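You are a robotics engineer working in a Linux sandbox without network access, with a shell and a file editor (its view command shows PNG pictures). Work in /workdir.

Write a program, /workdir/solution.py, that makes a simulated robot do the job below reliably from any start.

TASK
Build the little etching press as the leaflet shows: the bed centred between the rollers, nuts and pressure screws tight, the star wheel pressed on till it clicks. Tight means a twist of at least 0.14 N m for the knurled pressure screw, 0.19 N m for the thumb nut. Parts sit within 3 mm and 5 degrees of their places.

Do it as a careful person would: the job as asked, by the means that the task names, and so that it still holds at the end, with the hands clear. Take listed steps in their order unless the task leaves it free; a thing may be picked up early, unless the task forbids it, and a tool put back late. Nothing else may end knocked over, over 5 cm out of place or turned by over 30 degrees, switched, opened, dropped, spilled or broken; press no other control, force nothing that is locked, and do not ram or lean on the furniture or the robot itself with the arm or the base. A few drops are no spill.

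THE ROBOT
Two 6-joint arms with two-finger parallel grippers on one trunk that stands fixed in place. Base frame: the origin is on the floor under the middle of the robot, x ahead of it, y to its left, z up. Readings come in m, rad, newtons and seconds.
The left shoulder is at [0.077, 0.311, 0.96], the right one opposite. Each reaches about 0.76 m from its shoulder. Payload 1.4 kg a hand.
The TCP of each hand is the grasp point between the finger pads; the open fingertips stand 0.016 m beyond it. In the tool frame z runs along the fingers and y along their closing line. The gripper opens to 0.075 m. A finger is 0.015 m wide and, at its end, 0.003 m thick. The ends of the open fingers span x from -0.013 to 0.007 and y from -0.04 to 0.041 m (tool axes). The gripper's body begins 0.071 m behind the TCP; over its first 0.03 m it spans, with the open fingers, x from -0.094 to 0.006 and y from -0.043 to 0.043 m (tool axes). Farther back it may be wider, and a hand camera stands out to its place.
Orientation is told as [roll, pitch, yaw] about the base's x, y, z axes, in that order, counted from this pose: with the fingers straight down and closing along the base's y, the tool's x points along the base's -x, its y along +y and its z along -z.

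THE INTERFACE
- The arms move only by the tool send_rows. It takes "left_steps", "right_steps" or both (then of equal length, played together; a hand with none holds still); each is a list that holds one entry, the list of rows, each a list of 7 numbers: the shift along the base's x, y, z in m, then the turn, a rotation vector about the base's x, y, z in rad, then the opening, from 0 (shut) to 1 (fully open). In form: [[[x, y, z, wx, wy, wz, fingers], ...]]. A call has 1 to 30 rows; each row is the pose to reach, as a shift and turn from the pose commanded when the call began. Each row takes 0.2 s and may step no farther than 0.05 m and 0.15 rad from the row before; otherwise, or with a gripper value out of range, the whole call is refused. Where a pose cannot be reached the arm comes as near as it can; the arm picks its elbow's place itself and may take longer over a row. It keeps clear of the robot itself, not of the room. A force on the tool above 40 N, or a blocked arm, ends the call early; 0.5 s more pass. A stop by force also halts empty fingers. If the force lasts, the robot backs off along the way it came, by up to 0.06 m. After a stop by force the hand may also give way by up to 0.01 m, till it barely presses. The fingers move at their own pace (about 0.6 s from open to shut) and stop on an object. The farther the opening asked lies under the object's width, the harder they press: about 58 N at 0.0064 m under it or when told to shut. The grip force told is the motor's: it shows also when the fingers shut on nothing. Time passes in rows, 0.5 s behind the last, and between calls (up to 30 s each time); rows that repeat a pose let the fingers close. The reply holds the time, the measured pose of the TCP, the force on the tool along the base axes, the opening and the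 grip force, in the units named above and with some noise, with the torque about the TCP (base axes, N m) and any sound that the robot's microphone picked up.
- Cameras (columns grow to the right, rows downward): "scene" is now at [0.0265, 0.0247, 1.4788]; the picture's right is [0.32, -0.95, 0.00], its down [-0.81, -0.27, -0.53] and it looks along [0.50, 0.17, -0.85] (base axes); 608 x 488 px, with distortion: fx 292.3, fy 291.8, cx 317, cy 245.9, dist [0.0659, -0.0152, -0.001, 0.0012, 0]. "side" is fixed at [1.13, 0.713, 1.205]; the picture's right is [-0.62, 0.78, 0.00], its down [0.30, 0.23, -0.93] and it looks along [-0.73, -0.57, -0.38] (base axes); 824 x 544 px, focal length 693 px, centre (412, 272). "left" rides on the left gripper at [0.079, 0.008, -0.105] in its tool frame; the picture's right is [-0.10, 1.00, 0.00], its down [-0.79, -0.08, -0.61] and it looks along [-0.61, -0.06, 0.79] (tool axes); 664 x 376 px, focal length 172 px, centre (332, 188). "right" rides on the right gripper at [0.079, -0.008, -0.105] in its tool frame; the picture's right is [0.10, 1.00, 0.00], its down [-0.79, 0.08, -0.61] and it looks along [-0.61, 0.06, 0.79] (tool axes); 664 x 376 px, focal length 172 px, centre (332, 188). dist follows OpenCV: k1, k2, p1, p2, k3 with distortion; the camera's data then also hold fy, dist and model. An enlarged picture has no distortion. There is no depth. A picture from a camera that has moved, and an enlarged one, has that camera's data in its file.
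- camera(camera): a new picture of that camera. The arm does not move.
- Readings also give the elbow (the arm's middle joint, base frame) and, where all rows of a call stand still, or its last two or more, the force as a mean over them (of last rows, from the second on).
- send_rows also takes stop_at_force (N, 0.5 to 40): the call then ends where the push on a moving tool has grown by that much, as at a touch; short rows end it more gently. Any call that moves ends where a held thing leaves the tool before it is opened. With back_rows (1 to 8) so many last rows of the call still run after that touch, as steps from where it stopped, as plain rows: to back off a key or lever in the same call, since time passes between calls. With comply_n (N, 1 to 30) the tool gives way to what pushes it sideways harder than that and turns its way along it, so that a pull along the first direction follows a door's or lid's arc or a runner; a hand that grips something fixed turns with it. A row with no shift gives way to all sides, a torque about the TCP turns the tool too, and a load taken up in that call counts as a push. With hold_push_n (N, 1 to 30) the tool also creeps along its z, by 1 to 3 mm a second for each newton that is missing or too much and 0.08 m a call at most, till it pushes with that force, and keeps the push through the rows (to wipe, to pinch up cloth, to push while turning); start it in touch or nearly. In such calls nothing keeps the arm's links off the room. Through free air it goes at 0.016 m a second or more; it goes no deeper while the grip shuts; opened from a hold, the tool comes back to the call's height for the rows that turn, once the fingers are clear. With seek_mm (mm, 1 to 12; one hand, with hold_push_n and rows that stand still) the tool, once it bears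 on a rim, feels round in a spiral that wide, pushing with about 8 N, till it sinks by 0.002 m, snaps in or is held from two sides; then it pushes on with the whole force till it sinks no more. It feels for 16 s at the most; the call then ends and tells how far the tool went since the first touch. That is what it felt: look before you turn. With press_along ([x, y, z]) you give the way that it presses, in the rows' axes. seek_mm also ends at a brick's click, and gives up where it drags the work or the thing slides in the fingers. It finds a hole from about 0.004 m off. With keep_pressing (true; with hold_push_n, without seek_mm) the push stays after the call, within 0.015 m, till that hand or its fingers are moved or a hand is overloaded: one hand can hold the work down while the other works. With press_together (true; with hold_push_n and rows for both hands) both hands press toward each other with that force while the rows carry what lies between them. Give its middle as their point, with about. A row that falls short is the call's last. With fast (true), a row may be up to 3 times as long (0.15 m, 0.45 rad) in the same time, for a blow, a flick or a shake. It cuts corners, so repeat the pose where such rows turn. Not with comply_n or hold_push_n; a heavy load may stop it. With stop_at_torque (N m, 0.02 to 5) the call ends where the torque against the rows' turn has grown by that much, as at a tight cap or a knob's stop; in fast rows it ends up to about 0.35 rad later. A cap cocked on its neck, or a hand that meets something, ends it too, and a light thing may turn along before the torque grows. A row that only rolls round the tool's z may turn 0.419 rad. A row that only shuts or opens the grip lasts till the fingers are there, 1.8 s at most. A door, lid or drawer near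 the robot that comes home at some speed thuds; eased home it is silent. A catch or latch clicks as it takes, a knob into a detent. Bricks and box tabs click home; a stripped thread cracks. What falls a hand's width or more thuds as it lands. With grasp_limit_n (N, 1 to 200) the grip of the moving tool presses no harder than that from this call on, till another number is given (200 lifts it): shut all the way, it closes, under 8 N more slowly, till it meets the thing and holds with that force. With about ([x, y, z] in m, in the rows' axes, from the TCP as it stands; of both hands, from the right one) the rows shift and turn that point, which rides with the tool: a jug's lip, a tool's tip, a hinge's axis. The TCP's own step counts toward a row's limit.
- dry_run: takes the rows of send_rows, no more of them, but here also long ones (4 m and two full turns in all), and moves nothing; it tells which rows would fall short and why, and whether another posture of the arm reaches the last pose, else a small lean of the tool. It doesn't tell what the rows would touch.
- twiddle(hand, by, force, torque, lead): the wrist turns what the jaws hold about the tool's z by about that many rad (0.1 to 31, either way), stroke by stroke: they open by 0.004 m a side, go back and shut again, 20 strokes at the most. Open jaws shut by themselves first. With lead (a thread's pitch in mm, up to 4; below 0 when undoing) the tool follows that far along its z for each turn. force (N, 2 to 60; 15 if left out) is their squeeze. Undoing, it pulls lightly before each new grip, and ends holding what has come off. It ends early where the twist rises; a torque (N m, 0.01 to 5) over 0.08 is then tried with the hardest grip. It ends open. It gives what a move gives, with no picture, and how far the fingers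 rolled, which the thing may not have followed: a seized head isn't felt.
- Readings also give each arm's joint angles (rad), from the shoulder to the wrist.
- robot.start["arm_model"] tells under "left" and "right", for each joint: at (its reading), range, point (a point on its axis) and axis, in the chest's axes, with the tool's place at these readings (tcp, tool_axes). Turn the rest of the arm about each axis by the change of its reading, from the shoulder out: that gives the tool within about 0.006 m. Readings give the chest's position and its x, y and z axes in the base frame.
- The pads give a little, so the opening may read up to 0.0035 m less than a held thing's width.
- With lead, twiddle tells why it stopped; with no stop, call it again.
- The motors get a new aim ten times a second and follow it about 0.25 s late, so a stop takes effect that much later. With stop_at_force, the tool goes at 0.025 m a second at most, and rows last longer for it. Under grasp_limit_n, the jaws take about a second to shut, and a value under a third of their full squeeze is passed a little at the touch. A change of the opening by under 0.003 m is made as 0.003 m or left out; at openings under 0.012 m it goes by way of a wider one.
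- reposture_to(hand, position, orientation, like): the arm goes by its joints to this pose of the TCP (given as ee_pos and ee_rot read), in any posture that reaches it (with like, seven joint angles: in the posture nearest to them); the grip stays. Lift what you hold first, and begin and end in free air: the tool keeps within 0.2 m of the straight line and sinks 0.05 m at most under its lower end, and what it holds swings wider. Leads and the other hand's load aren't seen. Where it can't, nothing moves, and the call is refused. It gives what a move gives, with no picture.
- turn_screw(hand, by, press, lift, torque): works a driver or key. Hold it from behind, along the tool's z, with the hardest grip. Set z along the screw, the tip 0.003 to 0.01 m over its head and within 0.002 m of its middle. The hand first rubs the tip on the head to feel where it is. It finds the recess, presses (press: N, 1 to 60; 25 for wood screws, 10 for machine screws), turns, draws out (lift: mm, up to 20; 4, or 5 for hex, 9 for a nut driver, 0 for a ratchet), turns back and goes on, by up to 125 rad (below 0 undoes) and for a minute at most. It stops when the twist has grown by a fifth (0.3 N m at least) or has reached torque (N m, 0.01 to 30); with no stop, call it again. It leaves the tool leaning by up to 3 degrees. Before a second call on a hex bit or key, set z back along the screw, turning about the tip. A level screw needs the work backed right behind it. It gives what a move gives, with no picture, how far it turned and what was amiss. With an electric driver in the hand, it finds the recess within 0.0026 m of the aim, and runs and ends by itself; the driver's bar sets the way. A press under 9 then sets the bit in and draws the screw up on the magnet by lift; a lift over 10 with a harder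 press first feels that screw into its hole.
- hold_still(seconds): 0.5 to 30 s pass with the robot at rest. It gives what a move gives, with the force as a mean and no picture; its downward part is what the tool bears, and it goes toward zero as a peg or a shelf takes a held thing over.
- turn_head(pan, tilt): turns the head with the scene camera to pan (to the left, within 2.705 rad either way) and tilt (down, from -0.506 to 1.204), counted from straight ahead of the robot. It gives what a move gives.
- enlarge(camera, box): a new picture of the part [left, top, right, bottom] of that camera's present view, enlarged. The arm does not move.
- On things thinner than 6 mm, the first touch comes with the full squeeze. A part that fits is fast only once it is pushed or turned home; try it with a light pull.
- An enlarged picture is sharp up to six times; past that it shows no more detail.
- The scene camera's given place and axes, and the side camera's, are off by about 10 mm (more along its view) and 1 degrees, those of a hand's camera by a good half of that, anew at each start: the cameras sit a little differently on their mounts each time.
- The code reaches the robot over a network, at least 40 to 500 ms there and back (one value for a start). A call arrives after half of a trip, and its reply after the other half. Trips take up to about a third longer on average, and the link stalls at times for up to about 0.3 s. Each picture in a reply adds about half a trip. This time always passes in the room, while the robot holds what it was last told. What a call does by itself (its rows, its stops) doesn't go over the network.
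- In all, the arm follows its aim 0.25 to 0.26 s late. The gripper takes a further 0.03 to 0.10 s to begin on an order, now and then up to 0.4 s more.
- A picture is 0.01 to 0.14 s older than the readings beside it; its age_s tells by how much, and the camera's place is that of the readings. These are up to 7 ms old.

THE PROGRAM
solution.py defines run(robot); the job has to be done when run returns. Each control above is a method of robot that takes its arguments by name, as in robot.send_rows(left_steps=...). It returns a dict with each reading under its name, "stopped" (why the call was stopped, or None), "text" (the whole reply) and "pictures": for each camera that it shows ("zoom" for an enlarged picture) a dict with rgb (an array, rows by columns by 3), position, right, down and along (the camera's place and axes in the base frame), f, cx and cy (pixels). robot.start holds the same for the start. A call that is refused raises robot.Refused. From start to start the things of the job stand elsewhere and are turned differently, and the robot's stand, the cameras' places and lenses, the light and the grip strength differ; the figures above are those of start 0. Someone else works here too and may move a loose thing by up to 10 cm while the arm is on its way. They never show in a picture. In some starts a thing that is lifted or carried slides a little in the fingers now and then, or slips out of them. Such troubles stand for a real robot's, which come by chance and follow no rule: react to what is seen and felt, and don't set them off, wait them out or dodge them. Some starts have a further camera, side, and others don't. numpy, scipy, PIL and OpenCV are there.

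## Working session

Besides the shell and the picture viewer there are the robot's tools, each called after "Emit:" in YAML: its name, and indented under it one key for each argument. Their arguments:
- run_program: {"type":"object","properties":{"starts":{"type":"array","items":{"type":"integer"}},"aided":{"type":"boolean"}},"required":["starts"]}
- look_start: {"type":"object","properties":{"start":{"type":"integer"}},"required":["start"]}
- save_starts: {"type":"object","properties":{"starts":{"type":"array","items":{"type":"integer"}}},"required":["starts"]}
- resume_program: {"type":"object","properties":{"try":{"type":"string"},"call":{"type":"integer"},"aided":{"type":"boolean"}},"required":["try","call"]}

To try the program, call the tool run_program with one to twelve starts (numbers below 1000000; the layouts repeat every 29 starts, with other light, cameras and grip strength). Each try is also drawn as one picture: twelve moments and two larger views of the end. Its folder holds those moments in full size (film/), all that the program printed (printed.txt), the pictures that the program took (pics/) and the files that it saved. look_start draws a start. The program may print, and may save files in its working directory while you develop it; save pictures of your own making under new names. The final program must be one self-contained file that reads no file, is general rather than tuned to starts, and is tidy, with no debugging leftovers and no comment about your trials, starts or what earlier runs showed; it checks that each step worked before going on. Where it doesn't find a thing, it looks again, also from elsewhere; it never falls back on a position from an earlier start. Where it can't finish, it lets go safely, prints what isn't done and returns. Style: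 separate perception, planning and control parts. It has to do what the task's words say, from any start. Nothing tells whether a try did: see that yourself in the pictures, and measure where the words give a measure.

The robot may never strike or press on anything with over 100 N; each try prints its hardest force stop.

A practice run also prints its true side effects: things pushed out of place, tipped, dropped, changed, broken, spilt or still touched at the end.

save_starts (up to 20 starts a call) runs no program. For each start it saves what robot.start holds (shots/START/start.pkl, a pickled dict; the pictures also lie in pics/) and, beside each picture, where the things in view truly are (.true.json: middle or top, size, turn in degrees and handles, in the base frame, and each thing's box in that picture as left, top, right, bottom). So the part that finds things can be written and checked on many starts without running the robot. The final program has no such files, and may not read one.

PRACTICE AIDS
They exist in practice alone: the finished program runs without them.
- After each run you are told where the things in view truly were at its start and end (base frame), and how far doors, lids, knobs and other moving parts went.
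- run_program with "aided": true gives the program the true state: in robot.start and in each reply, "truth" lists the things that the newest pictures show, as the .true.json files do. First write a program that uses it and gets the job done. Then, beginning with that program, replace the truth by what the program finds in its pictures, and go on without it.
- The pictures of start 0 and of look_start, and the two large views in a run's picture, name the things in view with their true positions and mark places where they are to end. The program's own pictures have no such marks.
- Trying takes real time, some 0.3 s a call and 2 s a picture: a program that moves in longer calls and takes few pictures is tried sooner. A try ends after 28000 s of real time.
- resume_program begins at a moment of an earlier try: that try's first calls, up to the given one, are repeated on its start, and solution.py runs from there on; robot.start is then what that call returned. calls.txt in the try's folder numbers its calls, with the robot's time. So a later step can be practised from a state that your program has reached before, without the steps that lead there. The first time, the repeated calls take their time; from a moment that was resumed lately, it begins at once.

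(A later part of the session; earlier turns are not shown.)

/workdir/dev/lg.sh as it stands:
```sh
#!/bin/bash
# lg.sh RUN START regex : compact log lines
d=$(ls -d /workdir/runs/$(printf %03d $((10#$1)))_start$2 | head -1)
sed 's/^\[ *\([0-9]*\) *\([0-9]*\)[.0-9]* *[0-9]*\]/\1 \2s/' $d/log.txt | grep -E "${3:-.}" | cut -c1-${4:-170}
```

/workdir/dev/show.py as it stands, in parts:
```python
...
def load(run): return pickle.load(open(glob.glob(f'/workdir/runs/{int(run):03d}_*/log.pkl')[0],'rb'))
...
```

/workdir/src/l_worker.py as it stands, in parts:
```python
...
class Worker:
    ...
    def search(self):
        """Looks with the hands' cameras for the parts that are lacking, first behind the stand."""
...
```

```bash
cd /workdir; cp src_056/*.py src/; echo released > dev/flags.txt; dev/lg.sh 56 150 'TRANSFER|MISHAP|ADDED.*block|take|HEMMED|STOP|SHORT|TEXT' 170 | head -24; echo; dev/lg.sh 56 155 '.' 170 | grep -E "^(61[5-9]|62[0-9]) " | head -20;  echo; dev/lg.sh 56 151 'TRANSFER thumb|MISHAP|DONE thumb|height|stroke|first turn|pull' 150 | head -60
```

```text
6 9s TEXT taken
58 68s ADDED bearing block [372.38, -9.31, 741.66] [0.0, 0.0, 0.0] 0.768
59 68s ADDED bearing block [677.06, -41.05, 741.26] [0.0, 0.0, 0.0] 0.803
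68 68s HEMMED bridge [0.68, 0.19]
89 111s TRANSFER bridge left 0.483 makeshift [0.36, 0.18] tilt 50.000
92 125s take 0.022 [-0.4, 0.6, -0.9, -0.4, -1.7, 2.8] [-3.9, -1.0, 1.0]
98 133s take 0.000 [-3.7, 1.6, -0.9, -17.7, -0.0, 11.4] [-1.8, 0.2, 1.7]
104 140s take 0.000 [-3.1, 0.9, -0.3, -20.3, 15.8, 8.9] [0.6, -0.4, 1.7]
114 156s TRANSFER long drive roller left 0.841  None tilt 21.306
117 164s take 0.022 [-0.6, -2.1, -0.3, 5.1, 0.8, -2.6] [-0.1, -0.3, 0.8]
119 166s take 0.000 [-0.6, -0.0, -0.9, 1.7, 1.6, 4.1] [-0.1, -0.3, 1.4]
120 166s take 0.000 [-0.4, -0.4, -0.9, 1.3, 1.4, 2.9] [-0.1, -0.3, 1.4]
143 201s TRANSFER bed left 1.062  None tilt 10.000
146 208s take 0.022 [0.6, 1.0, -2.0, -5.1, 1.1, 0.7] [0.1, 0.1, 1.0]
149 212s take 0.000 [0.2, -0.3, -1.3, -2.1, -5.0, 9.5] [-1.8, 0.0, 0.9]
151 213s take 0.000 [0.2, 0.1, -0.6, -4.6, -1.2, 16.9] [-0.5, -0.7, -0.4]
177 249s TRANSFER short pressure roller left 1.083  None tilt 26.031
181 261s take 0.022 [-0.9, -1.2, -2.1, 7.0, -4.3, -4.7] [0.4, 0.2, 1.3]
187 268s take 0.000 [-0.4, -0.3, -1.0, 1.7, 10.8, 14.1] [-0.6, 0.0, -0.4]
189 270s take 0.000 [-0.2, -0.1, 0.4, 3.2, 18.7, 12.0] [0.6, 0.0, -0.5]
214 307s TRANSFER bearing block left 0.680  None tilt 15.000
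217 314s take 0.022 [1.0, 0.4, -1.1, 2.0, -1.9, -4.6] [0.2, -0.7, 1.0]
221 319s take 0.000 [0.6, 0.5, -0.3, -1.0, 2.2, -1.0] [-0.2, 0.7, -0.5]
225 323s take 0.000 [0.4, 0.8, 0.1, -2.9, -2.1, -7.5] [-0.2, -0.1, 0.4]

615 962s close 240 right thumb nut 0.74 n216 f662 [0.7, 0.8, -1.8, -0.9, -1.2, 0.0]
615 962s colour thumb nut 0.944 [88.0, 65.0, 21.0] [141.12, 134.4, 108.48]
615 962s close 241 right  0.69 n395 f662 [0.1, -0.5, 0.1, -2.9, 0.6, -1.4]
615 962s height [0.6, 0.8, -2.1] -1.000
615 962s DONE thumb nut [-44.0, -59.0]
615 962s SNAPSHOT 10 call 615
615 962s TRANSFER thumb nut right 1.012  None tilt 40.000
617 968s lying 242 right thumb nut r0 0.79 e77 f652 [382.5, -286.6, 737.6] 0.0
617 968s lying 243 right thumb nut r179 0.50 e14 f652 [382.8, -286.5, 757.2] 180.0
618 969s take 0.022 [-3.2, 0.3, 0.4, -1.0, -9.9, -2.0] [0.2, -0.4, 1.0]
619 969s close 244 right thumb nut 0.75 n295 f802 [-0.6, 1.7, 0.2, -6.5, 8.2, 1.4]
624 976s take 0.000 [2.3, 0.6, -1.7, 1.3, -9.8, -3.2] [-6.1, 1.0, 10.3]
625 976s close 245 right thumb nut 0.84 n329 f927 [-1.3, -0.2, 0.5, -3.1, 17.8, -1.5]
629 981s take 0.000 [-5.8, -0.5, 0.7, 13.2, -44.2, -2.1] [0.1, -0.8, 0.2]
629 981s MISHAP the hand does not get to the thumb nut 
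629 981s SNAPSHOT mishap629 call 629

293 492s TRANSFER thumb nut right 1.081  None tilt 30.000
330 560s first turn 41.483
331 561s pull 3.049 [-1.9, -0.4, -5.8] 16.408
334 566s stroke right 107.546 -37.454 60.000
339 573s height [-0.2, -1.3, 6.1] 6.074
349 596s height [-0.1, -1.2, 5.7] 5.734
360 620s height [-0.0, -1.1, 5.3] 5.297
376 660s height [-0.0, -1.0, 4.2] 4.230
391 694s height [-0.2, -0.8, 3.5] 3.468
406 727s height [0.1, 0.2, 2.8] 2.812
421 761s height [-0.0, 0.2, 2.0] 2.038
474 863s height [-0.2, -0.1, 0.4] 0.390
489 890s MISHAP the thumb nut does not get tight 
497 899s stroke right 107.469 -37.531 55.000
501 909s height [0.3, 0.3, 0.3] 0.379
520 940s height [0.3, 0.4, 0.3] 0.386
520 940s DONE thumb nut [44.0, -59.0]
520 940s TRANSFER thumb nut left 0.968  None tilt 50.000
544 988s first turn 108.022
545 989s pull 3.124 [1.2, -1.9, -7.5] 24.950
548 994s stroke left 42.833 -102.167 50.000
553 999s height [-0.1, 0.1, 5.9] 5.825
623 1174s height [1.0, -0.7, 0.3] 0.607
623 1174s DONE thumb nut [44.0, 59.0]
623 1174s TRANSFER thumb nut right 1.169  None tilt 20.000
650 1222s first turn 41.043
651 1224s pull 11.791 [-0.1, -0.3, -1.2] 11.884
668 1254s first turn 65.334
669 1256s pull 2.265 [-2.5, -2.3, -8.5] 13.001
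672 1260s stroke right 144.695 -70.305 5.000
677 1267s height [1.6, 1.8, 4.2] 6.539
727 1411s height [1.6, 1.9, -1.8] 0.673
727 1411s DONE thumb nut [-44.0, -59.0]
727 1411s TRANSFER thumb nut right 1.038  None tilt 40.000
758 1464s first turn 30.828
759 1465s pull 3.075 [0.1, -2.4, -9.3] 18.845
762 1470s stroke left 77.815 -142.185 5.000
767 1481s height [1.8, -1.0, 3.7] 5.998
812 1616s height [1.7, -1.1, -2.0] 0.165
812 1616s DONE thumb nut [-44.0, 59.0]
860 1703s first turn 64.694
861 1705s pull 4.741 [0.0, 0.1, -4.9] 23.432
864 1709s stroke left 50.664 -109.336 25.000
869 1720s height [0.4, -0.3, 6.1] 6.465
929 1875s height [1.3, -0.6, -1.7] -0.713
957 1925s first turn 84.964
958 1927s pull 3.070 [1.0, -0.8, -5.9] 16.668
961 1931s stroke right 110.943 -39.057 30.000
965 1936s height [-0.1, -0.3, 6.6] 6.429
1032 2107s height [-0.2, -0.3, -0.7] -0.858
```

```bash
cd /workdir; dev/lg.sh 56 151 'forth|back|STOP|SHORT|TEXT|height' 170 | awk '$1>=339 && $1<=392' | head -30; echo ...; dev/lg.sh 56 151 'forth|back|STOP|SHORT|TEXT|height' 170 | awk '$1>=470 && $1<=520' | head -40; dev/lg.sh 56 150 'TRANSFER|MISHAP|take|STOP|SHORT|TEXT' 170 | grep -B6 -A5 MISHAP
```

```text
339 573s height [-0.2, -1.3, 6.1] 6.074
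341 579s   back [1.8, -2.5, 0.5]
344 588s   forth 145.000 [-8.9, -2.3, -5.0] F [-5.2, -4.6, 0.3] M 0.040 w 0.0243 28.600 h 6.1
349 596s height [-0.1, -1.2, 5.7] 5.734
351 602s   back [1.4, -2.3, 1.6]
355 612s   forth 145.000 [-8.9, -2.4, -2.9] F [-5.7, -5.3, 1.7] M -0.010 w 0.0242 30.200 h 5.7
360 620s height [-0.0, -1.1, 5.3] 5.297
362 627s   back [2.3, -3.2, 1.5]
365 634s   forth 145.000 [-8.0, -3.0, -0.3] F [-5.7, -4.3, -0.1] M 0.040 w 0.0240 29.000 h 5.3
366 637s   back [-1.1, -0.6, 0.5]
368 643s   forth 145.000 [-8.3, -3.2, -0.4] F [-5.5, -3.2, 0.5] M -0.030 w 0.0240 31.200 h 4.9
369 646s   back [-0.2, -0.8, 1.2]
371 651s   forth 145.000 [-8.6, -3.3, 0.0] F [-5.4, -4.4, 1.3] M -0.010 w 0.0240 30.900 h 4.5
376 660s height [-0.0, -1.0, 4.2] 4.230
378 666s   back [1.4, -2.4, 1.4]
382 675s   forth 145.000 [-8.8, -1.9, -4.1] F [-4.7, -4.5, -0.1] M 0.000 w 0.0243 30.500 h 4.2
383 678s   back [-1.3, -0.3, -0.6]
386 685s   forth 145.000 [-8.7, -2.8, -1.9] F [-5.0, -4.0, -0.5] M 0.030 w 0.0242 30.700 h 3.8
391 694s height [-0.2, -0.8, 3.5] 3.468
...
474 863s height [-0.2, -0.1, 0.4] 0.390
476 869s   back [0.5, -0.9, 0.7]
479 874s   forth 29.000 [-7.8, 0.3, 0.9] F [2.0, -0.3, 1.4] M 0.040 w 0.0241 30.600 h 0.4
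480 876s   forth 29.000 [-7.5, 0.5, 0.8] F [-1.8, -1.6, 1.3] M 0.110 w 0.0241 30.500 h 0.3
481 878s   forth 29.000 [-5.3, 1.2, -0.7] F [-4.5, -3.9, 2.3] M 0.260 w 0.0245 32.100 h 0.2
482 880s   back [-0.2, 0.1, 0.0]
485 884s   forth 3.274 [-1.2, 1.5, 1.5] F [2.1, 0.4, 0.1] M 0.230 w 0.0244 36.100 h 0.1
486 886s   forth 3.274 [-1.5, 1.0, 1.5] F [1.5, 0.5, -0.8] M 0.210 w 0.0243 35.900 h 0.1
487 887s   forth 3.274 [-0.9, 1.2, -0.7] F [-5.6, -3.8, 6.7] M 0.050 w 0.0241 34.100 h 0.1
488 889s   forth 3.274 [-0.6, 1.5, 1.5] F [2.4, -0.1, -0.4] M 0.210 w 0.0240 33.900 h 0.1
489 890s   forth 3.274 [-0.8, 1.5, -0.5] F [2.6, -0.5, 0.5] M 0.310 w 0.0240 34.100 h 0.1
501 909s height [0.3, 0.3, 0.3] 0.379
503 915s   back [2.2, -2.6, 0.7]
507 922s   forth 29.000 [-6.4, 1.5, 1.1] F [1.1, -1.1, 1.4] M 0.260 w 0.0246 31.100 h 0.4
508 924s   back [1.5, 0.9, 3.6]
511 929s   forth 3.274 [-0.3, -0.6, -0.4] F [1.0, 0.2, -0.5] M 0.180 w 0.0245 35.000 h 0.3
512 930s   forth 3.274 [-0.5, -1.1, -0.8] F [0.5, -0.3, 0.3] M 0.080 w 0.0243 34.100 h 0.3
513 932s   forth 3.274 [-0.4, -1.3, -1.6] F [-1.2, -0.6, 2.5] M 0.010 w 0.0242 34.300 h 0.3
514 933s   forth 3.274 [0.5, -1.1, -0.6] F [0.9, 0.1, -1.7] M 0.210 w 0.0240 32.800 h 0.3
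515 935s   forth 3.274 [0.6, -1.2, -0.5] F [1.9, -0.5, -1.1] M 0.330 w 0.0240 32.900 h 0.3
520 940s height [0.3, 0.4, 0.3] 0.386
221 319s take 0.000 [0.6, 0.5, -0.3, -1.0, 2.2, -1.0] [-0.2, 0.7, -0.5]
225 323s take 0.000 [0.4, 0.8, 0.1, -2.9, -2.1, -7.5] [-0.2, -0.1, 0.4]
251 356s TRANSFER bearing block right 0.415  None tilt 50.000
255 369s take 0.022 [5.6, 1.7, 1.5, -4.9, 7.8, 8.0] [-0.3, 0.0, 0.5]
261 376s take 0.000 [2.0, 0.8, 0.5, 4.1, -6.7, -1.8] [-0.1, 1.0, -0.5]
266 382s take 0.000 [-9.8, -2.1, -4.4, 9.2, -30.3, -14.4] [-0.8, -0.9, 0.4]
266 382s MISHAP the hand does not get to the bearing block 
274 391s TRANSFER bearing block right 0.256 makeshift [0.64, -0.06] tilt 54.000
277 403s take 0.022 [-1.3, -1.1, 0.1, 1.2, -5.3, -1.0] [1.8, -0.1, -0.9]
279 405s take 0.000 [0.3, -0.6, -0.0, 3.3, -2.2, -2.4] [-2.2, -1.8, 0.7]
284 411s take 0.000 [0.6, -0.4, -1.2, -5.1, -0.2, 10.8] [-0.9, -1.1, -0.2]
294 425s TRANSFER bearing block right 0.589  None tilt 50.000
```

```bash
cd /workdir/dev; grep -il crack ../runs/*/log.txt | head; grep -h -i "heard\|click\|sound" ../runs/056*/log.txt | sed 's/^\[[^]]*\]//' | sed 's/[0-9.-]\+/N/g' | sort | uniq -c | sort -rn | head; cat > tw.py <<'E'
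import glob,re,sys,numpy as np
R={'thumb':[],'pressure':[]}
for d in sorted(sum([glob.glob('/workdir/runs/%03d_start*'%int(r)) for r in sys.argv[1:]],[])):
    Ms=[]
    for l in open(d+'/log.txt'):
        m=re.search(r'forth (\S+) .* M (\S+) w (\S+) (\S+) h (\S+)',l)
        if m: Ms.append([float(x) for x in m.groups()])
        m=re.search(r'DONE (thumb|pressure) (nut|screw)',l)
        if m:
            A=np.array(Ms);idle=A[(A[:,4]>1),1];o=np.sort(A[:,1])[::-1]
            R[m.group(1)].append((o[0],o[1],o[2],np.median(idle),idle.std(),A[-1,3]));Ms=[]
np.set_printoptions(precision=3,suppress=True,linewidth=200)
for k,v in R.items():
    v=np.array(v);print(k,len(v));print(np.percentile(v,[0,5,25,50,75,95,100],axis=0).T)
E
python tw.py 52 53 56
```

```text
     11  TEXT heard: snap
      1  TEXT heard: thud
thumb 79
[[ 0.3    0.31   0.33   0.36   0.39   0.44   0.5  ]
 [ 0.18   0.21   0.255  0.28   0.3    0.36   0.38 ]
 [ 0.06   0.08   0.105  0.22   0.26   0.29   0.31 ]
 [ 0.01   0.02   0.03   0.035  0.04   0.05   0.06 ]
 [ 0.009  0.014  0.019  0.022  0.025  0.03   0.089]
 [29.3   30.37  33.5   34.7   36.1   41.81  43.4  ]]
pressure 38
[[ 0.26   0.269  0.29   0.37   0.487  0.731  0.91 ]
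 [ 0.19   0.208  0.233  0.26   0.388  0.478  0.69 ]
 [ 0.06   0.069  0.083  0.115  0.158  0.241  0.26 ]
 [ 0.02   0.024  0.033  0.04   0.05   0.06   0.06 ]
 [ 0.007  0.014  0.017  0.02   0.024  0.03   0.034]
 [30.8   31.81  34.225 35.85  36.4   39.265 42.7  ]]
```

Emit:
run_program:
  starts: [134,137,139,143,158,159,160,161,162,163,164,165]

```text
start 134: the program ran to its end; ended at 1929 s after 1127 calls; force stops 0; side effects: none; picture: runs/059_start134/film.png
truly, at the start (base frame, m): press stand middle [0.536, 0.154, 0.825], turned -86.0 degrees; long drive roller middle [0.402, 0.478, 0.765], turned 9.0 degrees; short pressure roller middle [0.478, 0.489, 0.765], turned 170.0 degrees; press bed middle [0.463, 0.315, 0.751], turned -93.0 degrees; bearing block middle [0.362, 0.026, 0.754], turned 83.0 degrees; bridge middle [0.652, 0.377, 0.748], turned 137.0 degrees; bearing block middle [0.366, 0.085, 0.754], turned 84.0 degrees; bridge middle [0.717, 0.266, 0.748], turned 137.0 degrees; knurled pressure screw middle [0.609, -0.22, 0.768], turned -90.0 degrees; thumb nut middle [0.43, -0.12, 0.747], turned -101.0 degrees; thumb nut middle [0.51, -0.144, 0.747], turned -92.0 degrees; knurled pressure screw middle [0.609, -0.28, 0.768], turned -90.0 degrees; thumb nut middle [0.448, -0.203, 0.747], turned -59.0 degrees; thumb nut middle [0.363, -0.151, 0.747], turned -95.0 degrees; star wheel middle [0.678, -0.023, 0.754], turned -36.0 degrees; roller cradle middle [0.44, 0.49, 0.747], turned -91.0 degrees
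truly, at the end (base frame, m): press stand middle [0.536, 0.154, 0.825], turned -86.0 degrees; long drive roller middle [0.537, 0.144, 0.812], turned 4.0 degrees; short pressure roller middle [0.536, 0.155, 0.854], turned 4.0 degrees; press bed middle [0.536, 0.155, 0.841], turned -86.0 degrees; bearing block middle [0.532, 0.214, 0.874], turned 94.0 degrees; bridge middle [0.532, 0.213, 0.898], turned 95.0 degrees; bearing block middle [0.541, 0.096, 0.874], turned 94.0 degrees; bridge middle [0.54, 0.096, 0.898], turned 94.0 degrees; knurled pressure screw middle [0.54, 0.096, 0.914], turned -26.0 degrees; thumb nut middle [0.584, 0.099, 0.909], turned -51.0 degrees; thumb nut middle [0.488, 0.21, 0.909], turned -31.0 degrees; knurled pressure screw middle [0.532, 0.213, 0.914], turned -64.0 degrees; thumb nut middle [0.497, 0.092, 0.909], turned -39.0 degrees; thumb nut middle [0.576, 0.216, 0.909], turned -23.0 degrees; star wheel middle [0.542, 0.071, 0.812], turned 5.0 degrees; roller cradle middle [0.439, 0.489, 0.747], turned -91.0 degrees
the press is built

start 137: the program ran to its end; ended at 2518 s after 1239 calls; force stops 0; side effects: none; picture: runs/059_start137/film.png
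truly, at the start (base frame, m): press stand middle [0.548, 0.043, 0.825], turned -86.0 degrees; long drive roller middle [0.466, 0.344, 0.765], turned -6.0 degrees; short pressure roller middle [0.542, 0.335, 0.765], turned 155.0 degrees; press bed middle [0.543, 0.19, 0.751], turned -86.0 degrees; bearing block middle [0.495, -0.411, 0.754], turned -115.0 degrees; bridge middle [0.535, 0.517, 0.748], turned 135.0 degrees; bearing block middle [0.394, 0.137, 0.754], turned 37.0 degrees; bridge middle [0.728, 0.064, 0.748], turned 170.0 degrees; knurled pressure screw middle [0.696, -0.281, 0.768], turned -88.0 degrees; thumb nut middle [0.395, -0.208, 0.747], turned -52.0 degrees; thumb nut middle [0.444, -0.225, 0.747], turned -83.0 degrees; knurled pressure screw middle [0.698, -0.341, 0.768], turned -88.0 degrees; thumb nut middle [0.413, -0.354, 0.747], turned 29.0 degrees; thumb nut middle [0.483, -0.362, 0.747], turned 51.0 degrees; star wheel middle [0.642, -0.143, 0.754], turned -26.0 degrees; roller cradle middle [0.506, 0.345, 0.747], turned -106.0 degrees
truly, at the end (base frame, m): press stand middle [0.547, 0.042, 0.825], turned -89.0 degrees; long drive roller middle [0.547, 0.031, 0.812], turned 1.0 degrees; short pressure roller middle [0.547, 0.043, 0.854], turned 1.0 degrees; press bed middle [0.547, 0.043, 0.841], turned -89.0 degrees; bearing block middle [0.549, -0.016, 0.874], turned -89.0 degrees; bridge middle [0.546, 0.101, 0.898], turned 91.0 degrees; bearing block middle [0.546, 0.102, 0.874], turned 91.0 degrees; bridge middle [0.548, -0.017, 0.898], turned 91.0 degrees; knurled pressure screw middle [0.548, -0.017, 0.914], turned -39.0 degrees; thumb nut middle [0.59, 0.102, 0.909], turned -10.0 degrees; thumb nut middle [0.593, -0.016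, 0.909], turned -51.0 degrees; knurled pressure screw middle [0.546, 0.101, 0.914], turned -44.0 degrees; thumb nut middle [0.505, -0.018, 0.909], turned 42.0 degrees; thumb nut middle [0.502, 0.1, 0.909], turned 54.0 degrees; star wheel middle [0.549, -0.042, 0.812], turned 1.0 degrees; roller cradle middle [0.505, 0.346, 0.747], turned -106.0 degrees
trouble: the thumb nut is not in the hand
the press is built

start 139: the program ran to its end; ended at 2280 s after 1251 calls; force stops 0; side effects: none; picture: runs/059_start139/film.png
truly, at the start (base frame, m): press stand middle [0.52, 0.131, 0.825], turned -88.0 degrees; long drive roller middle [0.427, 0.497, 0.765], turned 10.0 degrees; short pressure roller middle [0.503, 0.508, 0.765], turned 171.0 degrees; press bed middle [0.604, 0.311, 0.751], turned -88.0 degrees; bearing block middle [0.384, 0.0, 0.754], turned -39.0 degrees; bridge middle [0.621, 0.613, 0.748], turned 41.0 degrees; bearing block middle [0.514, 0.025, 0.754], turned -96.0 degrees; bridge middle [0.611, 0.449, 0.748], turned -97.0 degrees; knurled pressure screw middle [0.605, -0.223, 0.768], turned -101.0 degrees; thumb nut middle [0.438, -0.064, 0.747], turned 168.0 degrees; thumb nut middle [0.427, -0.165, 0.747], turned -54.0 degrees; knurled pressure screw middle [0.594, -0.282, 0.768], turned -101.0 degrees; thumb nut middle [0.443, -0.279, 0.747], turned -123.0 degrees; thumb nut middle [0.509, -0.258, 0.747], turned -108.0 degrees; star wheel middle [0.635, -0.09, 0.754], turned -62.0 degrees; roller cradle middle [0.465, 0.508, 0.747], turned -90.0 degrees
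truly, at the end (base frame, m): press stand middle [0.52, 0.131, 0.825], turned -88.0 degrees; long drive roller middle [0.52, 0.121, 0.812], turned 2.0 degrees; short pressure roller middle [0.52, 0.132, 0.854], turned 2.0 degrees; press bed middle [0.52, 0.133, 0.841], turned -88.0 degrees; bearing block middle [0.518, 0.191, 0.874], turned -88.0 degrees; bridge middle [0.522, 0.072, 0.898], turned 92.0 degrees; bearing block middle [0.522, 0.073, 0.874], turned -88.0 degrees; bridge middle [0.518, 0.19, 0.898], turned -88.0 degrees; knurled pressure screw middle [0.518, 0.19, 0.914], turned -31.0 degrees; thumb nut middle [0.474, 0.189, 0.909], turned -6.0 degrees; thumb nut middle [0.562, 0.191, 0.909], turned 22.0 degrees; knurled pressure screw middle [0.522, 0.072, 0.914], turned -47.0 degrees; thumb nut middle [0.478, 0.071, 0.909], turned -123.0 degrees; thumb nut middle [0.566, 0.074, 0.909], turned -84.0 degrees; star wheel middle [0.522, 0.047, 0.812], turned -179.0 degrees; roller cradle middle [0.465, 0.508, 0.747], turned -90.0 degrees
trouble: the left arm was stopped on its way: stopped in row 5 (left hand): the held thing left the tool; the commanded pose is now the measured one
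trouble: the thumb nut is not where it was
the press is built

start 143: the program ran to its end; ended at 1824 s after 1051 calls; force stops 0; side effects: none; picture: runs/059_start143/film.png
truly, at the start (base frame, m): press stand middle [0.519, 0.198, 0.825], turned -96.0 degrees; long drive roller middle [0.448, 0.529, 0.765], turned -4.0 degrees; short pressure roller middle [0.524, 0.522, 0.765], turned 157.0 degrees; press bed middle [0.513, 0.372, 0.751], turned -90.0 degrees; bearing block middle [0.354, 0.258, 0.754], turned -73.0 degrees; bridge middle [0.668, 0.624, 0.748], turned 143.0 degrees; bearing block middle [0.633, 0.001, 0.754], turned -88.0 degrees; bridge middle [0.701, 0.422, 0.748], turned 69.0 degrees; knurled pressure screw middle [0.566, -0.177, 0.768], turned -118.0 degrees; thumb nut middle [0.314, 0.025, 0.747], turned -82.0 degrees; thumb nut middle [0.453, -0.137, 0.747], turned -98.0 degrees; knurled pressure screw middle [0.537, -0.23, 0.768], turned -118.0 degrees; thumb nut middle [0.386, -0.156, 0.747], turned -79.0 degrees; thumb nut middle [0.319, -0.134, 0.747], turned -106.0 degrees; star wheel middle [0.455, 0.009, 0.754], turned -57.0 degrees; roller cradle middle [0.487, 0.531, 0.747], turned -104.0 degrees
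truly, at the end (base frame, m): press stand middle [0.519, 0.198, 0.825], turned -96.0 degrees; long drive roller middle [0.518, 0.187, 0.812], turned -6.0 degrees; short pressure roller middle [0.519, 0.197, 0.854], turned -6.0 degrees; press bed middle [0.519, 0.197, 0.841], turned -96.0 degrees; bearing block middle [0.513, 0.139, 0.874], turned -96.0 degrees; bridge middle [0.514, 0.139, 0.898], turned 84.0 degrees; bearing block middle [0.526, 0.256, 0.874], turned -96.0 degrees; bridge middle [0.525, 0.256, 0.898], turned 85.0 degrees; knurled pressure screw middle [0.525, 0.256, 0.914], turned -67.0 degrees; thumb nut middle [0.557, 0.134, 0.909], turned 1.0 degrees; thumb nut middle [0.469, 0.144, 0.909], turned -69.0 degrees; knurled pressure screw middle [0.514, 0.139, 0.914], turned -62.0 degrees; thumb nut middle [0.482, 0.261, 0.909], turned -8.0 degrees; thumb nut middle [0.569, 0.252, 0.909], turned -26.0 degrees; star wheel middle [0.51, 0.114, 0.812], turned 174.0 degrees; roller cradle middle [0.486, 0.531, 0.747], turned -104.0 degrees
trouble: the bearing block is not in the hand
trouble: the left arm was stopped on its way: stopped in row 9 (left hand): the held thing left the tool; the commanded pose is now the measured one
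the press is built

start 158: the program ran to its end; ended at 2238 s after 1262 calls; force stops 0; side effects: none; picture: runs/059_start158/film.png
truly, at the start (base frame, m): press stand middle [0.619, 0.142, 0.825], turned -96.0 degrees; long drive roller middle [0.427, 0.456, 0.765], turned 48.0 degrees; short pressure roller middle [0.48, 0.511, 0.765], turned -152.0 degrees; press bed middle [0.492, 0.306, 0.751], turned -95.0 degrees; bearing block middle [0.419, 0.088, 0.754], turned 30.0 degrees; bridge middle [0.682, 0.534, 0.748], turned 78.0 degrees; bearing block middle [0.35, 0.111, 0.754], turned -119.0 degrees; bridge middle [0.703, 0.327, 0.748], turned -2.0 degrees; knurled pressure screw middle [0.67, -0.199, 0.768], turned -58.0 degrees; thumb nut middle [0.427, -0.046, 0.747], turned -72.0 degrees; thumb nut middle [0.379, -0.169, 0.747], turned -10.0 degrees; knurled pressure screw middle [0.701, -0.25, 0.768], turned -58.0 degrees; thumb nut middle [0.47, -0.279, 0.747], turned -107.0 degrees; thumb nut middle [0.391, -0.218, 0.747], turned -80.0 degrees; star wheel middle [0.552, -0.042, 0.754], turned -41.0 degrees; roller cradle middle [0.45, 0.488, 0.747], turned -53.0 degrees
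truly, at the end (base frame, m): press stand middle [0.618, 0.142, 0.825], turned -96.0 degrees; long drive roller middle [0.617, 0.131, 0.812], turned -6.0 degrees; short pressure roller middle [0.618, 0.142, 0.854], turned -6.0 degrees; press bed middle [0.618, 0.142, 0.841], turned -96.0 degrees; bearing block middle [0.625, 0.201, 0.874], turned 84.0 degrees; bridge middle [0.625, 0.201, 0.898], turned 84.0 degrees; bearing block middle [0.613, 0.084, 0.874], turned -96.0 degrees; bridge middle [0.613, 0.083, 0.898], turned 85.0 degrees; knurled pressure screw middle [0.625, 0.201, 0.914], turned 18.0 degrees; thumb nut middle [0.656, 0.079, 0.909], turned -27.0 degrees; thumb nut middle [0.668, 0.196, 0.909], turned 35.0 degrees; knurled pressure screw middle [0.613, 0.083, 0.914], turned -4.0 degrees; thumb nut middle [0.569, 0.088, 0.909], turned -104.0 degrees; thumb nut middle [0.58, 0.205, 0.909], turned -24.0 degrees; star wheel middle [0.61, 0.058, 0.812], turned 173.0 degrees; roller cradle middle [0.45, 0.488, 0.747], turned -53.0 degrees
trouble: the star wheel is not where it was
the press is built

start 159: the program ran to its end; ended at 1978 s after 1045 calls; force stops 0; side effects: none; picture: runs/059_start159/film.png
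truly, at the start (base frame, m): press stand middle [0.504, -0.012, 0.825], turned 97.0 degrees; long drive roller middle [0.448, 0.307, 0.765], turned -15.0 degrees; short pressure roller middle [0.522, 0.285, 0.765], turned 145.0 degrees; press bed middle [0.477, 0.145, 0.751], turned -88.0 degrees; bearing block middle [0.34, 0.04, 0.754], turned -147.0 degrees; bridge middle [0.733, 0.309, 0.748], turned -26.0 degrees; bearing block middle [0.409, -0.433, 0.754], turned 157.0 degrees; bridge middle [0.657, 0.241, 0.748], turned -5.0 degrees; knurled pressure screw middle [0.539, -0.357, 0.768], turned -83.0 degrees; thumb nut middle [0.385, -0.174, 0.747], turned -111.0 degrees; thumb nut middle [0.391, -0.317, 0.747], turned -116.0 degrees; knurled pressure screw middle [0.547, -0.416, 0.768], turned -83.0 degrees; thumb nut middle [0.34, -0.359, 0.747], turned 175.0 degrees; thumb nut middle [0.439, -0.358, 0.747], turned -85.0 degrees; star wheel middle [0.582, -0.218, 0.754], turned -49.0 degrees; roller cradle middle [0.488, 0.301, 0.747], turned -116.0 degrees
truly, at the end (base frame, m): press stand middle [0.504, -0.009, 0.825], turned 98.0 degrees; long drive roller middle [0.505, -0.02, 0.812], turned 8.0 degrees; short pressure roller middle [0.503, -0.009, 0.854], turned 8.0 degrees; press bed middle [0.504, -0.008, 0.841], turned -82.0 degrees; bearing block middle [0.495, 0.049, 0.874], turned -82.0 degrees; bridge middle [0.513, -0.068, 0.898], turned -82.0 degrees; bearing block middle [0.512, -0.068, 0.874], turned 98.0 degrees; bridge middle [0.496, 0.049, 0.898], turned -82.0 degrees; knurled pressure screw middle [0.496, 0.049, 0.914], turned -27.0 degrees; thumb nut middle [0.539, 0.055, 0.909], turned -72.0 degrees; thumb nut middle [0.469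, -0.074, 0.909], turned -87.0 degrees; knurled pressure screw middle [0.513, -0.068, 0.914], turned -42.0 degrees; thumb nut middle [0.556, -0.062, 0.909], turned -94.0 degrees; thumb nut middle [0.452, 0.043, 0.909], turned -60.0 degrees; star wheel middle [0.515, -0.093, 0.812], turned -172.0 degrees; roller cradle middle [0.487, 0.301, 0.747], turned -115.0 degrees
the press is built

start 160: the program ran to its end; ended at 1834 s after 1028 calls; force stops 0; side effects: none; picture: runs/059_start160/film.png
truly, at the start (base frame, m): press stand middle [0.454, 0.088, 0.825], turned -95.0 degrees; long drive roller middle [0.355, 0.392, 0.765], turned 22.0 degrees; short pressure roller middle [0.427, 0.419, 0.765], turned -177.0 degrees; press bed middle [0.518, 0.256, 0.751], turned -90.0 degrees; bearing block middle [0.658, 0.12, 0.754], turned -77.0 degrees; bridge middle [0.548, 0.485, 0.748], turned 165.0 degrees; bearing block middle [0.415, -0.052, 0.754], turned 156.0 degrees; bridge middle [0.556, 0.349, 0.748], turned 76.0 degrees; knurled pressure screw middle [0.582, -0.24, 0.768], turned -77.0 degrees; thumb nut middle [0.406, -0.117, 0.747], turned -80.0 degrees; thumb nut middle [0.395, -0.195, 0.747], turned -76.0 degrees; knurled pressure screw middle [0.595, -0.299, 0.768], turned -77.0 degrees; thumb nut middle [0.484, -0.276, 0.747], turned -62.0 degrees; thumb nut middle [0.404, -0.268, 0.747], turned -164.0 degrees; star wheel middle [0.547, -0.095, 0.754], turned -51.0 degrees; roller cradle middle [0.39, 0.412, 0.747], turned -78.0 degrees
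truly, at the end (base frame, m): press stand middle [0.453, 0.088, 0.825], turned -95.0 degrees; long drive roller middle [0.452, 0.077, 0.812], turned -6.0 degrees; short pressure roller middle [0.454, 0.089, 0.854], turned -5.0 degrees; press bed middle [0.455, 0.089, 0.841], turned -95.0 degrees; bearing block middle [0.459, 0.147, 0.874], turned -95.0 degrees; bridge middle [0.448, 0.028, 0.898], turned 85.0 degrees; bearing block middle [0.448, 0.029, 0.874], turned 85.0 degrees; bridge middle [0.459, 0.147, 0.898], turned 85.0 degrees; knurled pressure screw middle [0.459, 0.147, 0.914], turned -22.0 degrees; thumb nut middle [0.503, 0.142, 0.909], turned -42.0 degrees; thumb nut middle [0.492, 0.025, 0.909], turned -24.0 degrees; knurled pressure screw middle [0.448, 0.028, 0.914], turned -9.0 degrees; thumb nut middle [0.415, 0.151, 0.909], turned -63.0 degrees; thumb nut middle [0.404, 0.033, 0.909], turned -151.0 degrees; star wheel middle [0.445, 0.004, 0.812], turned -1.0 degrees; roller cradle middle [0.389, 0.411, 0.747], turned -78.0 degrees
the press is built

start 161: the program ran to its end; ended at 2158 s after 1084 calls; force stops 0; side effects: none; picture: runs/059_start161/film.png
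truly, at the start (base frame, m): press stand middle [0.536, 0.049, 0.825], turned -92.0 degrees; long drive roller middle [0.388, 0.387, 0.765], turned -2.0 degrees; short pressure roller middle [0.464, 0.383, 0.765], turned 159.0 degrees; press bed middle [0.487, 0.2, 0.751], turned -84.0 degrees; bearing block middle [0.321, 0.099, 0.754], turned 90.0 degrees; bridge middle [0.543, 0.411, 0.748], turned -3.0 degrees; bearing block middle [0.507, -0.458, 0.754], turned -115.0 degrees; bridge middle [0.66, 0.253, 0.748], turned -166.0 degrees; knurled pressure screw middle [0.564, -0.297, 0.768], turned -99.0 degrees; thumb nut middle [0.306, -0.162, 0.747], turned -89.0 degrees; thumb nut middle [0.566, -0.174, 0.747], turned -110.0 degrees; knurled pressure screw middle [0.555, -0.356, 0.768], turned -99.0 degrees; thumb nut middle [0.436, -0.263, 0.747], turned -85.0 degrees; thumb nut middle [0.554, -0.221, 0.747], turned -84.0 degrees; star wheel middle [0.44, -0.121, 0.754], turned -157.0 degrees; roller cradle middle [0.427, 0.391, 0.747], turned -102.0 degrees
truly, at the end (base frame, m): press stand middle [0.536, 0.048, 0.825], turned -92.0 degrees; long drive roller middle [0.536, 0.038, 0.812], turned -2.0 degrees; short pressure roller middle [0.536, 0.048, 0.854], turned -2.0 degrees; press bed middle [0.536, 0.05, 0.841], turned -92.0 degrees; bearing block middle [0.538, 0.107, 0.874], turned 88.0 degrees; bridge middle [0.538, 0.107, 0.898], turned -92.0 degrees; bearing block middle [0.534, -0.01, 0.874], turned -92.0 degrees; bridge middle [0.533, -0.011, 0.898], turned -93.0 degrees; knurled pressure screw middle [0.533, -0.011, 0.914], turned -47.0 degrees; thumb nut middle [0.583, 0.106, 0.909], turned -1.0 degrees; thumb nut middle [0.495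, 0.109, 0.909], turned -114.0 degrees; knurled pressure screw middle [0.538, 0.107, 0.914], turned -48.0 degrees; thumb nut middle [0.578, -0.012, 0.909], turned -83.0 degrees; thumb nut middle [0.49, -0.009, 0.909], turned -81.0 degrees; star wheel middle [0.533, -0.036, 0.812], turned 178.0 degrees; roller cradle middle [0.427, 0.391, 0.747], turned -102.0 degrees
the press is built

start 162: the program ran to its end; ended at 1991 s after 1198 calls; force stops 0; side effects: none; picture: runs/059_start162/film.png
truly, at the start (base frame, m): press stand middle [0.584, -0.02, 0.825], turned -97.0 degrees; long drive roller middle [0.49, 0.316, 0.765], turned 9.0 degrees; short pressure roller middle [0.566, 0.326, 0.765], turned 169.0 degrees; press bed middle [0.527, 0.159, 0.751], turned -94.0 degrees; bearing block middle [0.423, -0.099, 0.754], turned 33.0 degrees; bridge middle [0.735, 0.446, 0.748], turned 25.0 degrees; bearing block middle [0.489, -0.197, 0.754], turned 125.0 degrees; bridge middle [0.786, 0.306, 0.748], turned 77.0 degrees; knurled pressure screw middle [0.696, -0.371, 0.768], turned -96.0 degrees; thumb nut middle [0.462, -0.327, 0.747], turned -117.0 degrees; thumb nut middle [0.513, -0.299, 0.747], turned -98.0 degrees; knurled pressure screw middle [0.689, -0.431, 0.768], turned -96.0 degrees; thumb nut middle [0.561, -0.423, 0.747], turned -96.0 degrees; thumb nut middle [0.414, -0.354, 0.747], turned -103.0 degrees; star wheel middle [0.664, -0.239, 0.754], turned -39.0 degrees; roller cradle middle [0.528, 0.327, 0.747], turned -91.0 degrees
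truly, at the end (base frame, m): press stand middle [0.583, -0.024, 0.825], turned -100.0 degrees; long drive roller middle [0.581, -0.034, 0.812], turned -10.0 degrees; short pressure roller middle [0.583, -0.024, 0.854], turned -10.0 degrees; press bed middle [0.581, -0.022, 0.841], turned -100.0 degrees; bearing block middle [0.593, 0.035, 0.874], turned 80.0 degrees; bridge middle [0.593, 0.035, 0.898], turned 80.0 degrees; bearing block middle [0.573, -0.082, 0.874], turned 80.0 degrees; bridge middle [0.574, -0.082, 0.898], turned 80.0 degrees; knurled pressure screw middle [0.593, 0.035, 0.914], turned -40.0 degrees; thumb nut middle [0.53, -0.075, 0.909], turned -120.0 degrees; thumb nut middle [0.636, 0.027, 0.909], turned -66.0 degrees; knurled pressure screw middle [0.574, -0.082, 0.914], turned -42.0 degrees; thumb nut middle [0.55, 0.042, 0.909], turned -96.0 degrees; thumb nut middle [0.616, -0.089, 0.909], turned -80.0 degrees; star wheel middle [0.568, -0.107, 0.812], turned -9.0 degrees
the press is built

start 163: the program ran to its end; ended at 1903 s after 1184 calls; force stops 0; side effects: none; picture: runs/059_start163/film.png
truly, at the start (base frame, m): press stand middle [0.537, 0.154, 0.825], turned -86.0 degrees; long drive roller middle [0.402, 0.478, 0.765], turned 9.0 degrees; short pressure roller middle [0.478, 0.489, 0.765], turned 170.0 degrees; press bed middle [0.463, 0.314, 0.751], turned -93.0 degrees; bearing block middle [0.362, 0.026, 0.754], turned 83.0 degrees; bridge middle [0.652, 0.377, 0.748], turned 137.0 degrees; bearing block middle [0.366, 0.085, 0.754], turned 84.0 degrees; bridge middle [0.717, 0.266, 0.748], turned 137.0 degrees; knurled pressure screw middle [0.609, -0.22, 0.768], turned -90.0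 degrees; thumb nut middle [0.43, -0.121, 0.747], turned -101.0 degrees; thumb nut middle [0.51, -0.145, 0.747], turned -92.0 degrees; knurled pressure screw middle [0.609, -0.28, 0.768], turned -90.0 degrees; thumb nut middle [0.448, -0.203, 0.747], turned -59.0 degrees; thumb nut middle [0.363, -0.151, 0.747], turned -95.0 degrees; star wheel middle [0.678, -0.023, 0.754], turned -36.0 degrees; roller cradle middle [0.44, 0.489, 0.747], turned -91.0 degrees
truly, at the end (base frame, m): press stand middle [0.536, 0.154, 0.825], turned -85.0 degrees; long drive roller middle [0.537, 0.143, 0.812], turned 4.0 degrees; short pressure roller middle [0.536, 0.153, 0.854], turned 5.0 degrees; press bed middle [0.537, 0.155, 0.841], turned -85.0 degrees; bearing block middle [0.532, 0.212, 0.874], turned 95.0 degrees; bridge middle [0.532, 0.213, 0.898], turned 95.0 degrees; bearing block middle [0.541, 0.095, 0.874], turned 95.0 degrees; bridge middle [0.541, 0.096, 0.898], turned 95.0 degrees; knurled pressure screw middle [0.532, 0.213, 0.914], turned -19.0 degrees; thumb nut middle [0.575, 0.216, 0.909], turned -47.0 degrees; thumb nut middle [0.488, 0.209, 0.909], turned -33.0 degrees; knurled pressure screw middle [0.541, 0.096, 0.914], turned -25.0 degrees; thumb nut middle [0.497, 0.092, 0.909], turned -39.0 degrees; thumb nut middle [0.585, 0.099, 0.909], turned -36.0 degrees; star wheel middle [0.542, 0.07, 0.812], turned 5.0 degrees; roller cradle middle [0.44, 0.489, 0.747], turned -91.0 degrees
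trouble: the bed is not where it was
the press is built

start 164: the program ran to its end; ended at 1820 s after 1071 calls; force stops 0; side effects: none; picture: runs/059_start164/film.png
truly, at the start (base frame, m): press stand middle [0.52, 0.098, 0.825], turned -89.0 degrees; long drive roller middle [0.405, 0.445, 0.765], turned 6.0 degrees; short pressure roller middle [0.482, 0.451, 0.765], turned 166.0 degrees; press bed middle [0.427, 0.236, 0.751], turned -89.0 degrees; bearing block middle [0.374, -0.083, 0.754], turned -49.0 degrees; bridge middle [0.643, 0.306, 0.748], turned -12.0 degrees; bearing block middle [0.514, -0.32, 0.754], turned 173.0 degrees; bridge middle [0.612, 0.544, 0.748], turned -34.0 degrees; knurled pressure screw middle [0.641, -0.25, 0.768], turned -107.0 degrees; thumb nut middle [0.389, -0.197, 0.747], turned -33.0 degrees; thumb nut middle [0.398, -0.13, 0.747], turned -93.0 degrees; knurled pressure screw middle [0.623, -0.308, 0.768], turned -107.0 degrees; thumb nut middle [0.373, -0.279, 0.747], turned -97.0 degrees; thumb nut middle [0.453, -0.292, 0.747], turned -75.0 degrees; star wheel middle [0.548, -0.099, 0.754], turned 105.0 degrees; roller cradle middle [0.444, 0.454, 0.747], turned -95.0 degrees
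truly, at the end (base frame, m): press stand middle [0.52, 0.097, 0.825], turned -90.0 degrees; long drive roller middle [0.52, 0.086, 0.812], turned 0.0 degrees; short pressure roller middle [0.52, 0.098, 0.854], turned 0.0 degrees; press bed middle [0.52, 0.098, 0.841], turned -90.0 degrees; bearing block middle [0.52, 0.156, 0.874], turned -90.0 degrees; bridge middle [0.52, 0.038, 0.898], turned -89.0 degrees; bearing block middle [0.521, 0.038, 0.874], turned 90.0 degrees; bridge middle [0.52, 0.156, 0.898], turned -89.0 degrees; knurled pressure screw middle [0.52, 0.156, 0.914], turned -57.0 degrees; thumb nut middle [0.564, 0.038, 0.909], turned 16.0 degrees; thumb nut middle [0.563, 0.156, 0.909], turned -31.0 degrees; knurled pressure screw middle [0.52, 0.038, 0.914], turned -70.0 degrees; thumb nut middle [0.476, 0.037, 0.909], turned -90.0 degrees; thumb nut middle [0.476, 0.155, 0.909], turned -46.0 degrees; star wheel middle [0.52, 0.013, 0.812], turned 0.0 degrees; roller cradle middle [0.444, 0.454, 0.747], turned -94.0 degrees
the press is built

start 165: the program ran to its end; ended at 1836 s after 1105 calls; force stops 0; side effects: none; picture: runs/059_start165/film.png
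truly, at the start (base frame, m): press stand middle [0.421, 0.146, 0.825], turned -89.0 degrees; long drive roller middle [0.29, 0.453, 0.765], turned -2.0 degrees; short pressure roller middle [0.367, 0.448, 0.765], turned 158.0 degrees; press bed middle [0.404, 0.3, 0.751], turned -89.0 degrees; bearing block middle [0.693, -0.208, 0.754], turned 144.0 degrees; bridge middle [0.592, 0.599, 0.748], turned -162.0 degrees; bearing block middle [0.539, -0.086, 0.754], turned 90.0 degrees; bridge middle [0.605, 0.181, 0.748], turned 65.0 degrees; knurled pressure screw middle [0.457, -0.206, 0.768], turned -79.0 degrees; thumb nut middle [0.263, -0.111, 0.747], turned -99.0 degrees; thumb nut middle [0.372, -0.165, 0.747], turned 73.0 degrees; knurled pressure screw middle [0.469, -0.265, 0.768], turned -79.0 degrees; thumb nut middle [0.309, -0.25, 0.747], turned -116.0 degrees; thumb nut middle [0.273, -0.196, 0.747], turned -108.0 degrees; star wheel middle [0.395, -0.044, 0.754], turned -54.0 degrees; roller cradle middle [0.33, 0.456, 0.747], turned -103.0 degrees
truly, at the end (base frame, m): press stand middle [0.421, 0.146, 0.825], turned -89.0 degrees; long drive roller middle [0.421, 0.135, 0.812], turned 1.0 degrees; short pressure roller middle [0.42, 0.145, 0.854], turned -179.0 degrees; press bed middle [0.42, 0.147, 0.841], turned 91.0 degrees; bearing block middle [0.422, 0.087, 0.874], turned 91.0 degrees; bridge middle [0.422, 0.087, 0.898], turned 91.0 degrees; bearing block middle [0.42, 0.205, 0.874], turned -89.0 degrees; bridge middle [0.42, 0.205, 0.898], turned 91.0 degrees; knurled pressure screw middle [0.422, 0.087, 0.914], turned -15.0 degrees; thumb nut middle [0.463, 0.206, 0.909], turned -9.0 degrees; thumb nut middle [0.378, 0.086,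 0.909], turned 69.0 degrees; knurled pressure screw middle [0.42, 0.205, 0.914], turned -46.0 degrees; thumb nut middle [0.375, 0.204, 0.909], turned -40.0 degrees; thumb nut middle [0.466, 0.088, 0.909], turned -7.0 degrees; star wheel middle [0.422, 0.062, 0.812], turned 1.0 degrees; roller cradle middle [0.329, 0.456, 0.747], turned -103.0 degrees
trouble: the right arm was stopped on its way: stopped in row 7 (right hand): the held thing left the tool; the commanded pose is now the measured one
trouble: the right arm was stopped on its way: stopped in row 6 (right hand): the held thing left the tool; the commanded pose is now the measured one
trouble: the left arm was stopped on its way: stopped in row 6 (left hand): the held thing left the tool; the commanded pose is now the measured one
the press is built
```

```bash
cd /workdir; for d in runs/056_start* runs/059_start*; do echo -n "$(basename $d) "; grep seated $d/log.txt | tail -1 | sed 's/^\[[^]]*\]//' | tr '\n' ' '; grep -E "seated|DONE" $d/log.txt | grep -B1 "DONE bed" | head -1 | sed 's/^\[[^]]*\]//' | cut -d, -f1-3 | tr '\n' ' '; grep -E "seated|DONE" $d/log.txt | awk '/DONE thumb/{n++} n==4 && /seated/{printf "%s %s | ", $(NF-5), $(NF-4)}'; echo; done; python -c "
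import json;d=json.load(open('/workdir/shots/0/pics/000_scene.true.json'));print(str(d)[:600])"
```

```text
056_start146  seated [1.4, -0.1, -1.3, 0.2, 2.7, -7.9]  seated [-0.0, -0.3, -0.7 [2.1, -0.2, | [0.4, -0.5, | [0.0, -0.6, | [0.4, -0.7, | [1.4, -0.1, | 
056_start147  seated [-0.1, 0.6, 1.2, 1.6, 3.7, -1.6]  seated [-0.0, 0.1, 0.9 [1.2, 0.4, | [1.6, 0.5, | [0.2, 0.5, | [0.0, 0.5, | [-0.1, 0.6, | 
056_start148  seated [0.7, -0.2, -0.0, -2.5, 1.6, 6.3]  seated [0.1, -0.1, 0.4 [0.6, -0.2, | [0.7, -0.2, | 
056_start149  seated [1.4, 1.1, -1.2, -2.6, 3.1, -0.4]  seated [1.1, -0.8, 0.9 [2.2, -0.8, | [1.0, -1.1, | [0.1, -1.3, | [0.5, -1.0, | [1.4, 1.1, | 
056_start150  seated [0.9, 0.7, -0.4, -0.2, 2.2, -2.1]  seated [-0.4, -0.4, 1.0 [0.4, -0.0, | [0.9, 0.7, | 
056_start151  seated [0.7, 1.5, 1.3, 11.5, 0.2, -3.4]  seated [0.3, -0.2, 1.1 [1.6, 0.2, | [0.6, -0.4, | [0.5, -0.0, | [0.7, -0.2, | [2.6, 1.3, | [2.1, 1.3, | [2.2, 1.7, | [2.1, 1.7, | [0.6, 1.6, | [0.7, 1.5, | 
056_start152  seated [-0.1, 1.4, 0.8, -0.4, 0.8, -0.2]  seated [-0.4, 0.5, 0.7 [1.4, 1.0, | [1.9, 1.6, | [0.5, 1.5, | [-0.2, 0.8, | [-0.1, 1.4, | 
056_start153  seated [0.3, 0.2, 1.7, 27.9, -2.6, -5.2]  seated [-0.5, 1.2, 0.2 
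056_start154  seated [0.6, 0.1, -0.8, -0.5, -1.1, -10.5]  seated [-0.8, -0.1, 0.8 [0.6, 0.2, | [0.6, 0.1, | 
056_start155  seated [1.1, -0.5, -0.0, 1.9, -1.1, -4.9]  seated [0.8, -0.7, 1.0 [1.1, -1.1, | [1.1, -0.5, | 
056_start156  seated [0.2, 1.3, 0.2, -1.9, 3.8, -0.2]  seated [0.4, 0.8, 1.0 [0.6, 0.9, | [0.2, 1.3, | 
056_start157  seated [1.4, 0.9, -0.9, -0.4, 1.9, -10.3]  seated [0.3, 0.4, 0.6 [2.0, 1.0, | [0.3, 0.6, | [-0.3, -0.5, | [-0.3, 0.1, | [1.4, 0.9, | 
059_start134  seated [0.5, 1.2, -0.4, -2.3, -0.1, -0.6]  seated [-0.4, -0.3, 0.8 [0.4, -0.2, | [0.5, 1.2, | 
059_start137  seated [-0.7, 0.7, 0.3, -5.0, 2.8, -1.4]  seated [1.0, -0.4, 0.7 [2.1, 0.0, | [0.8, -0.6, | [0.5, -1.1, | [0.7, -0.4, | [2.4, 0.9, | [1.2, 0.4, | [1.2, -0.4, | [1.1, -0.5, | [-0.7, -0.8, | [-0.7, 0.7, | 
059_start139  seated [1.5, 1.7, -1.1, -1.9, 1.1, -1.2]  seated [0.0, 0.1, 1.2 [1.3, 0.3, | [1.5, 1.7, | 
059_start143  seated [0.4, 0.0, 0.0, -4.1, -0.1, -2.1]  seated [0.3, -0.6, 1.1 [0.8, -0.2, | [0.4, 0.0, | 
059_start158  seated [0.6, 0.7, -0.1, -4.3, -0.8, -7.9]  seated [0.3, -1.1, 0.7 [0.9, -0.5, | [0.6, 0.7, | 
059_start159  seated [1.0, 1.5, -0.4, 0.8, 2.8, 0.8]  seated [0.3, 1.0, 0.3 [0.9, 1.2, | [1.0, 1.5, | 
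059_start160  seated [1.5, 1.5, -0.4, -2.2, 4.4, -0.6]  seated [1.4, 0.0, 1.0 [2.7, 0.1, | [2.5, -0.1, | [2.4, 0.2, | [1.8, 0.2, | [0.1, 0.4, | [0.2, -0.2, | [1.5, 1.5, | 
059_start161  seated [1.0, 1.6, -0.8, 0.0, -0.0, 2.6]  seated [-0.4, 1.0, 0.6 [0.7, 1.5, | [1.0, 1.6, | 
059_start162  seated [-1.0, 0.9, -0.5, -0.2, -2.3, -7.8]  seated [-1.6, 0.5, 1.3 [-0.6, 0.5, | [-1.0, 0.9, | 
059_start163  seated [0.6, 1.4, 1.0, -2.4, -2.0, 2.8]  seated [1.2, 1.3, 1.1 [2.5, 1.5, | [1.2, 1.2, | [1.4, 1.4, | [1.2, 1.5, | [-0.2, 1.5, | [-0.2, 1.5, | [1.9, 1.4, | [0.5, 1.2, | [0.5, 1.1, | [0.6, 1.4, | 
059_start164  seated [0.8, 1.4, -0.5, 0.3, -0.1, -3.0]  seated [0.3, -1.0, 0.9 [1.1, -0.9, | [0.8, 1.4, | 
059_start165  seated [-0.2, 1.6, 0.1, -2.6, 1.9, 1.3]  seated [-0.5, 1.5, 1.0 [-0.0, 1.6, | [-0.2, 1.6, | 
{'time_s': 0.0, 'things': [{'name': 'press stand', 'centre': [0.424, 0.134, 0.825], 'size': [0.132, 0.224, 0.17], 'yaw': 95.0, 'tilt': 0, 'foot_top_z': [0.74, 0.91], 'box': [290, 206, 355, 300]}, {'name': 'long drive roller', 'centre': [0.345, 0.425, 0.765], 'size': [0.036, 0.036, 0.156], 'yaw': 6.0, 'tilt': 90, 'foot_top_z': [0.747, 0.783], 'box': [191, 236, 241, 260]}, {'name': 'short pressure roller', 'centre': [0.422, 0.432, 0.765], 'size': [0.036, 0.036, 0.132], 'yaw': 167.0, 'tilt': 90, 'foot_top_z': [0.747, 0.783], 'box': [206, 217, 247, 238]}, {'name': 'press bed', 'centre': [0.495, 0.
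```

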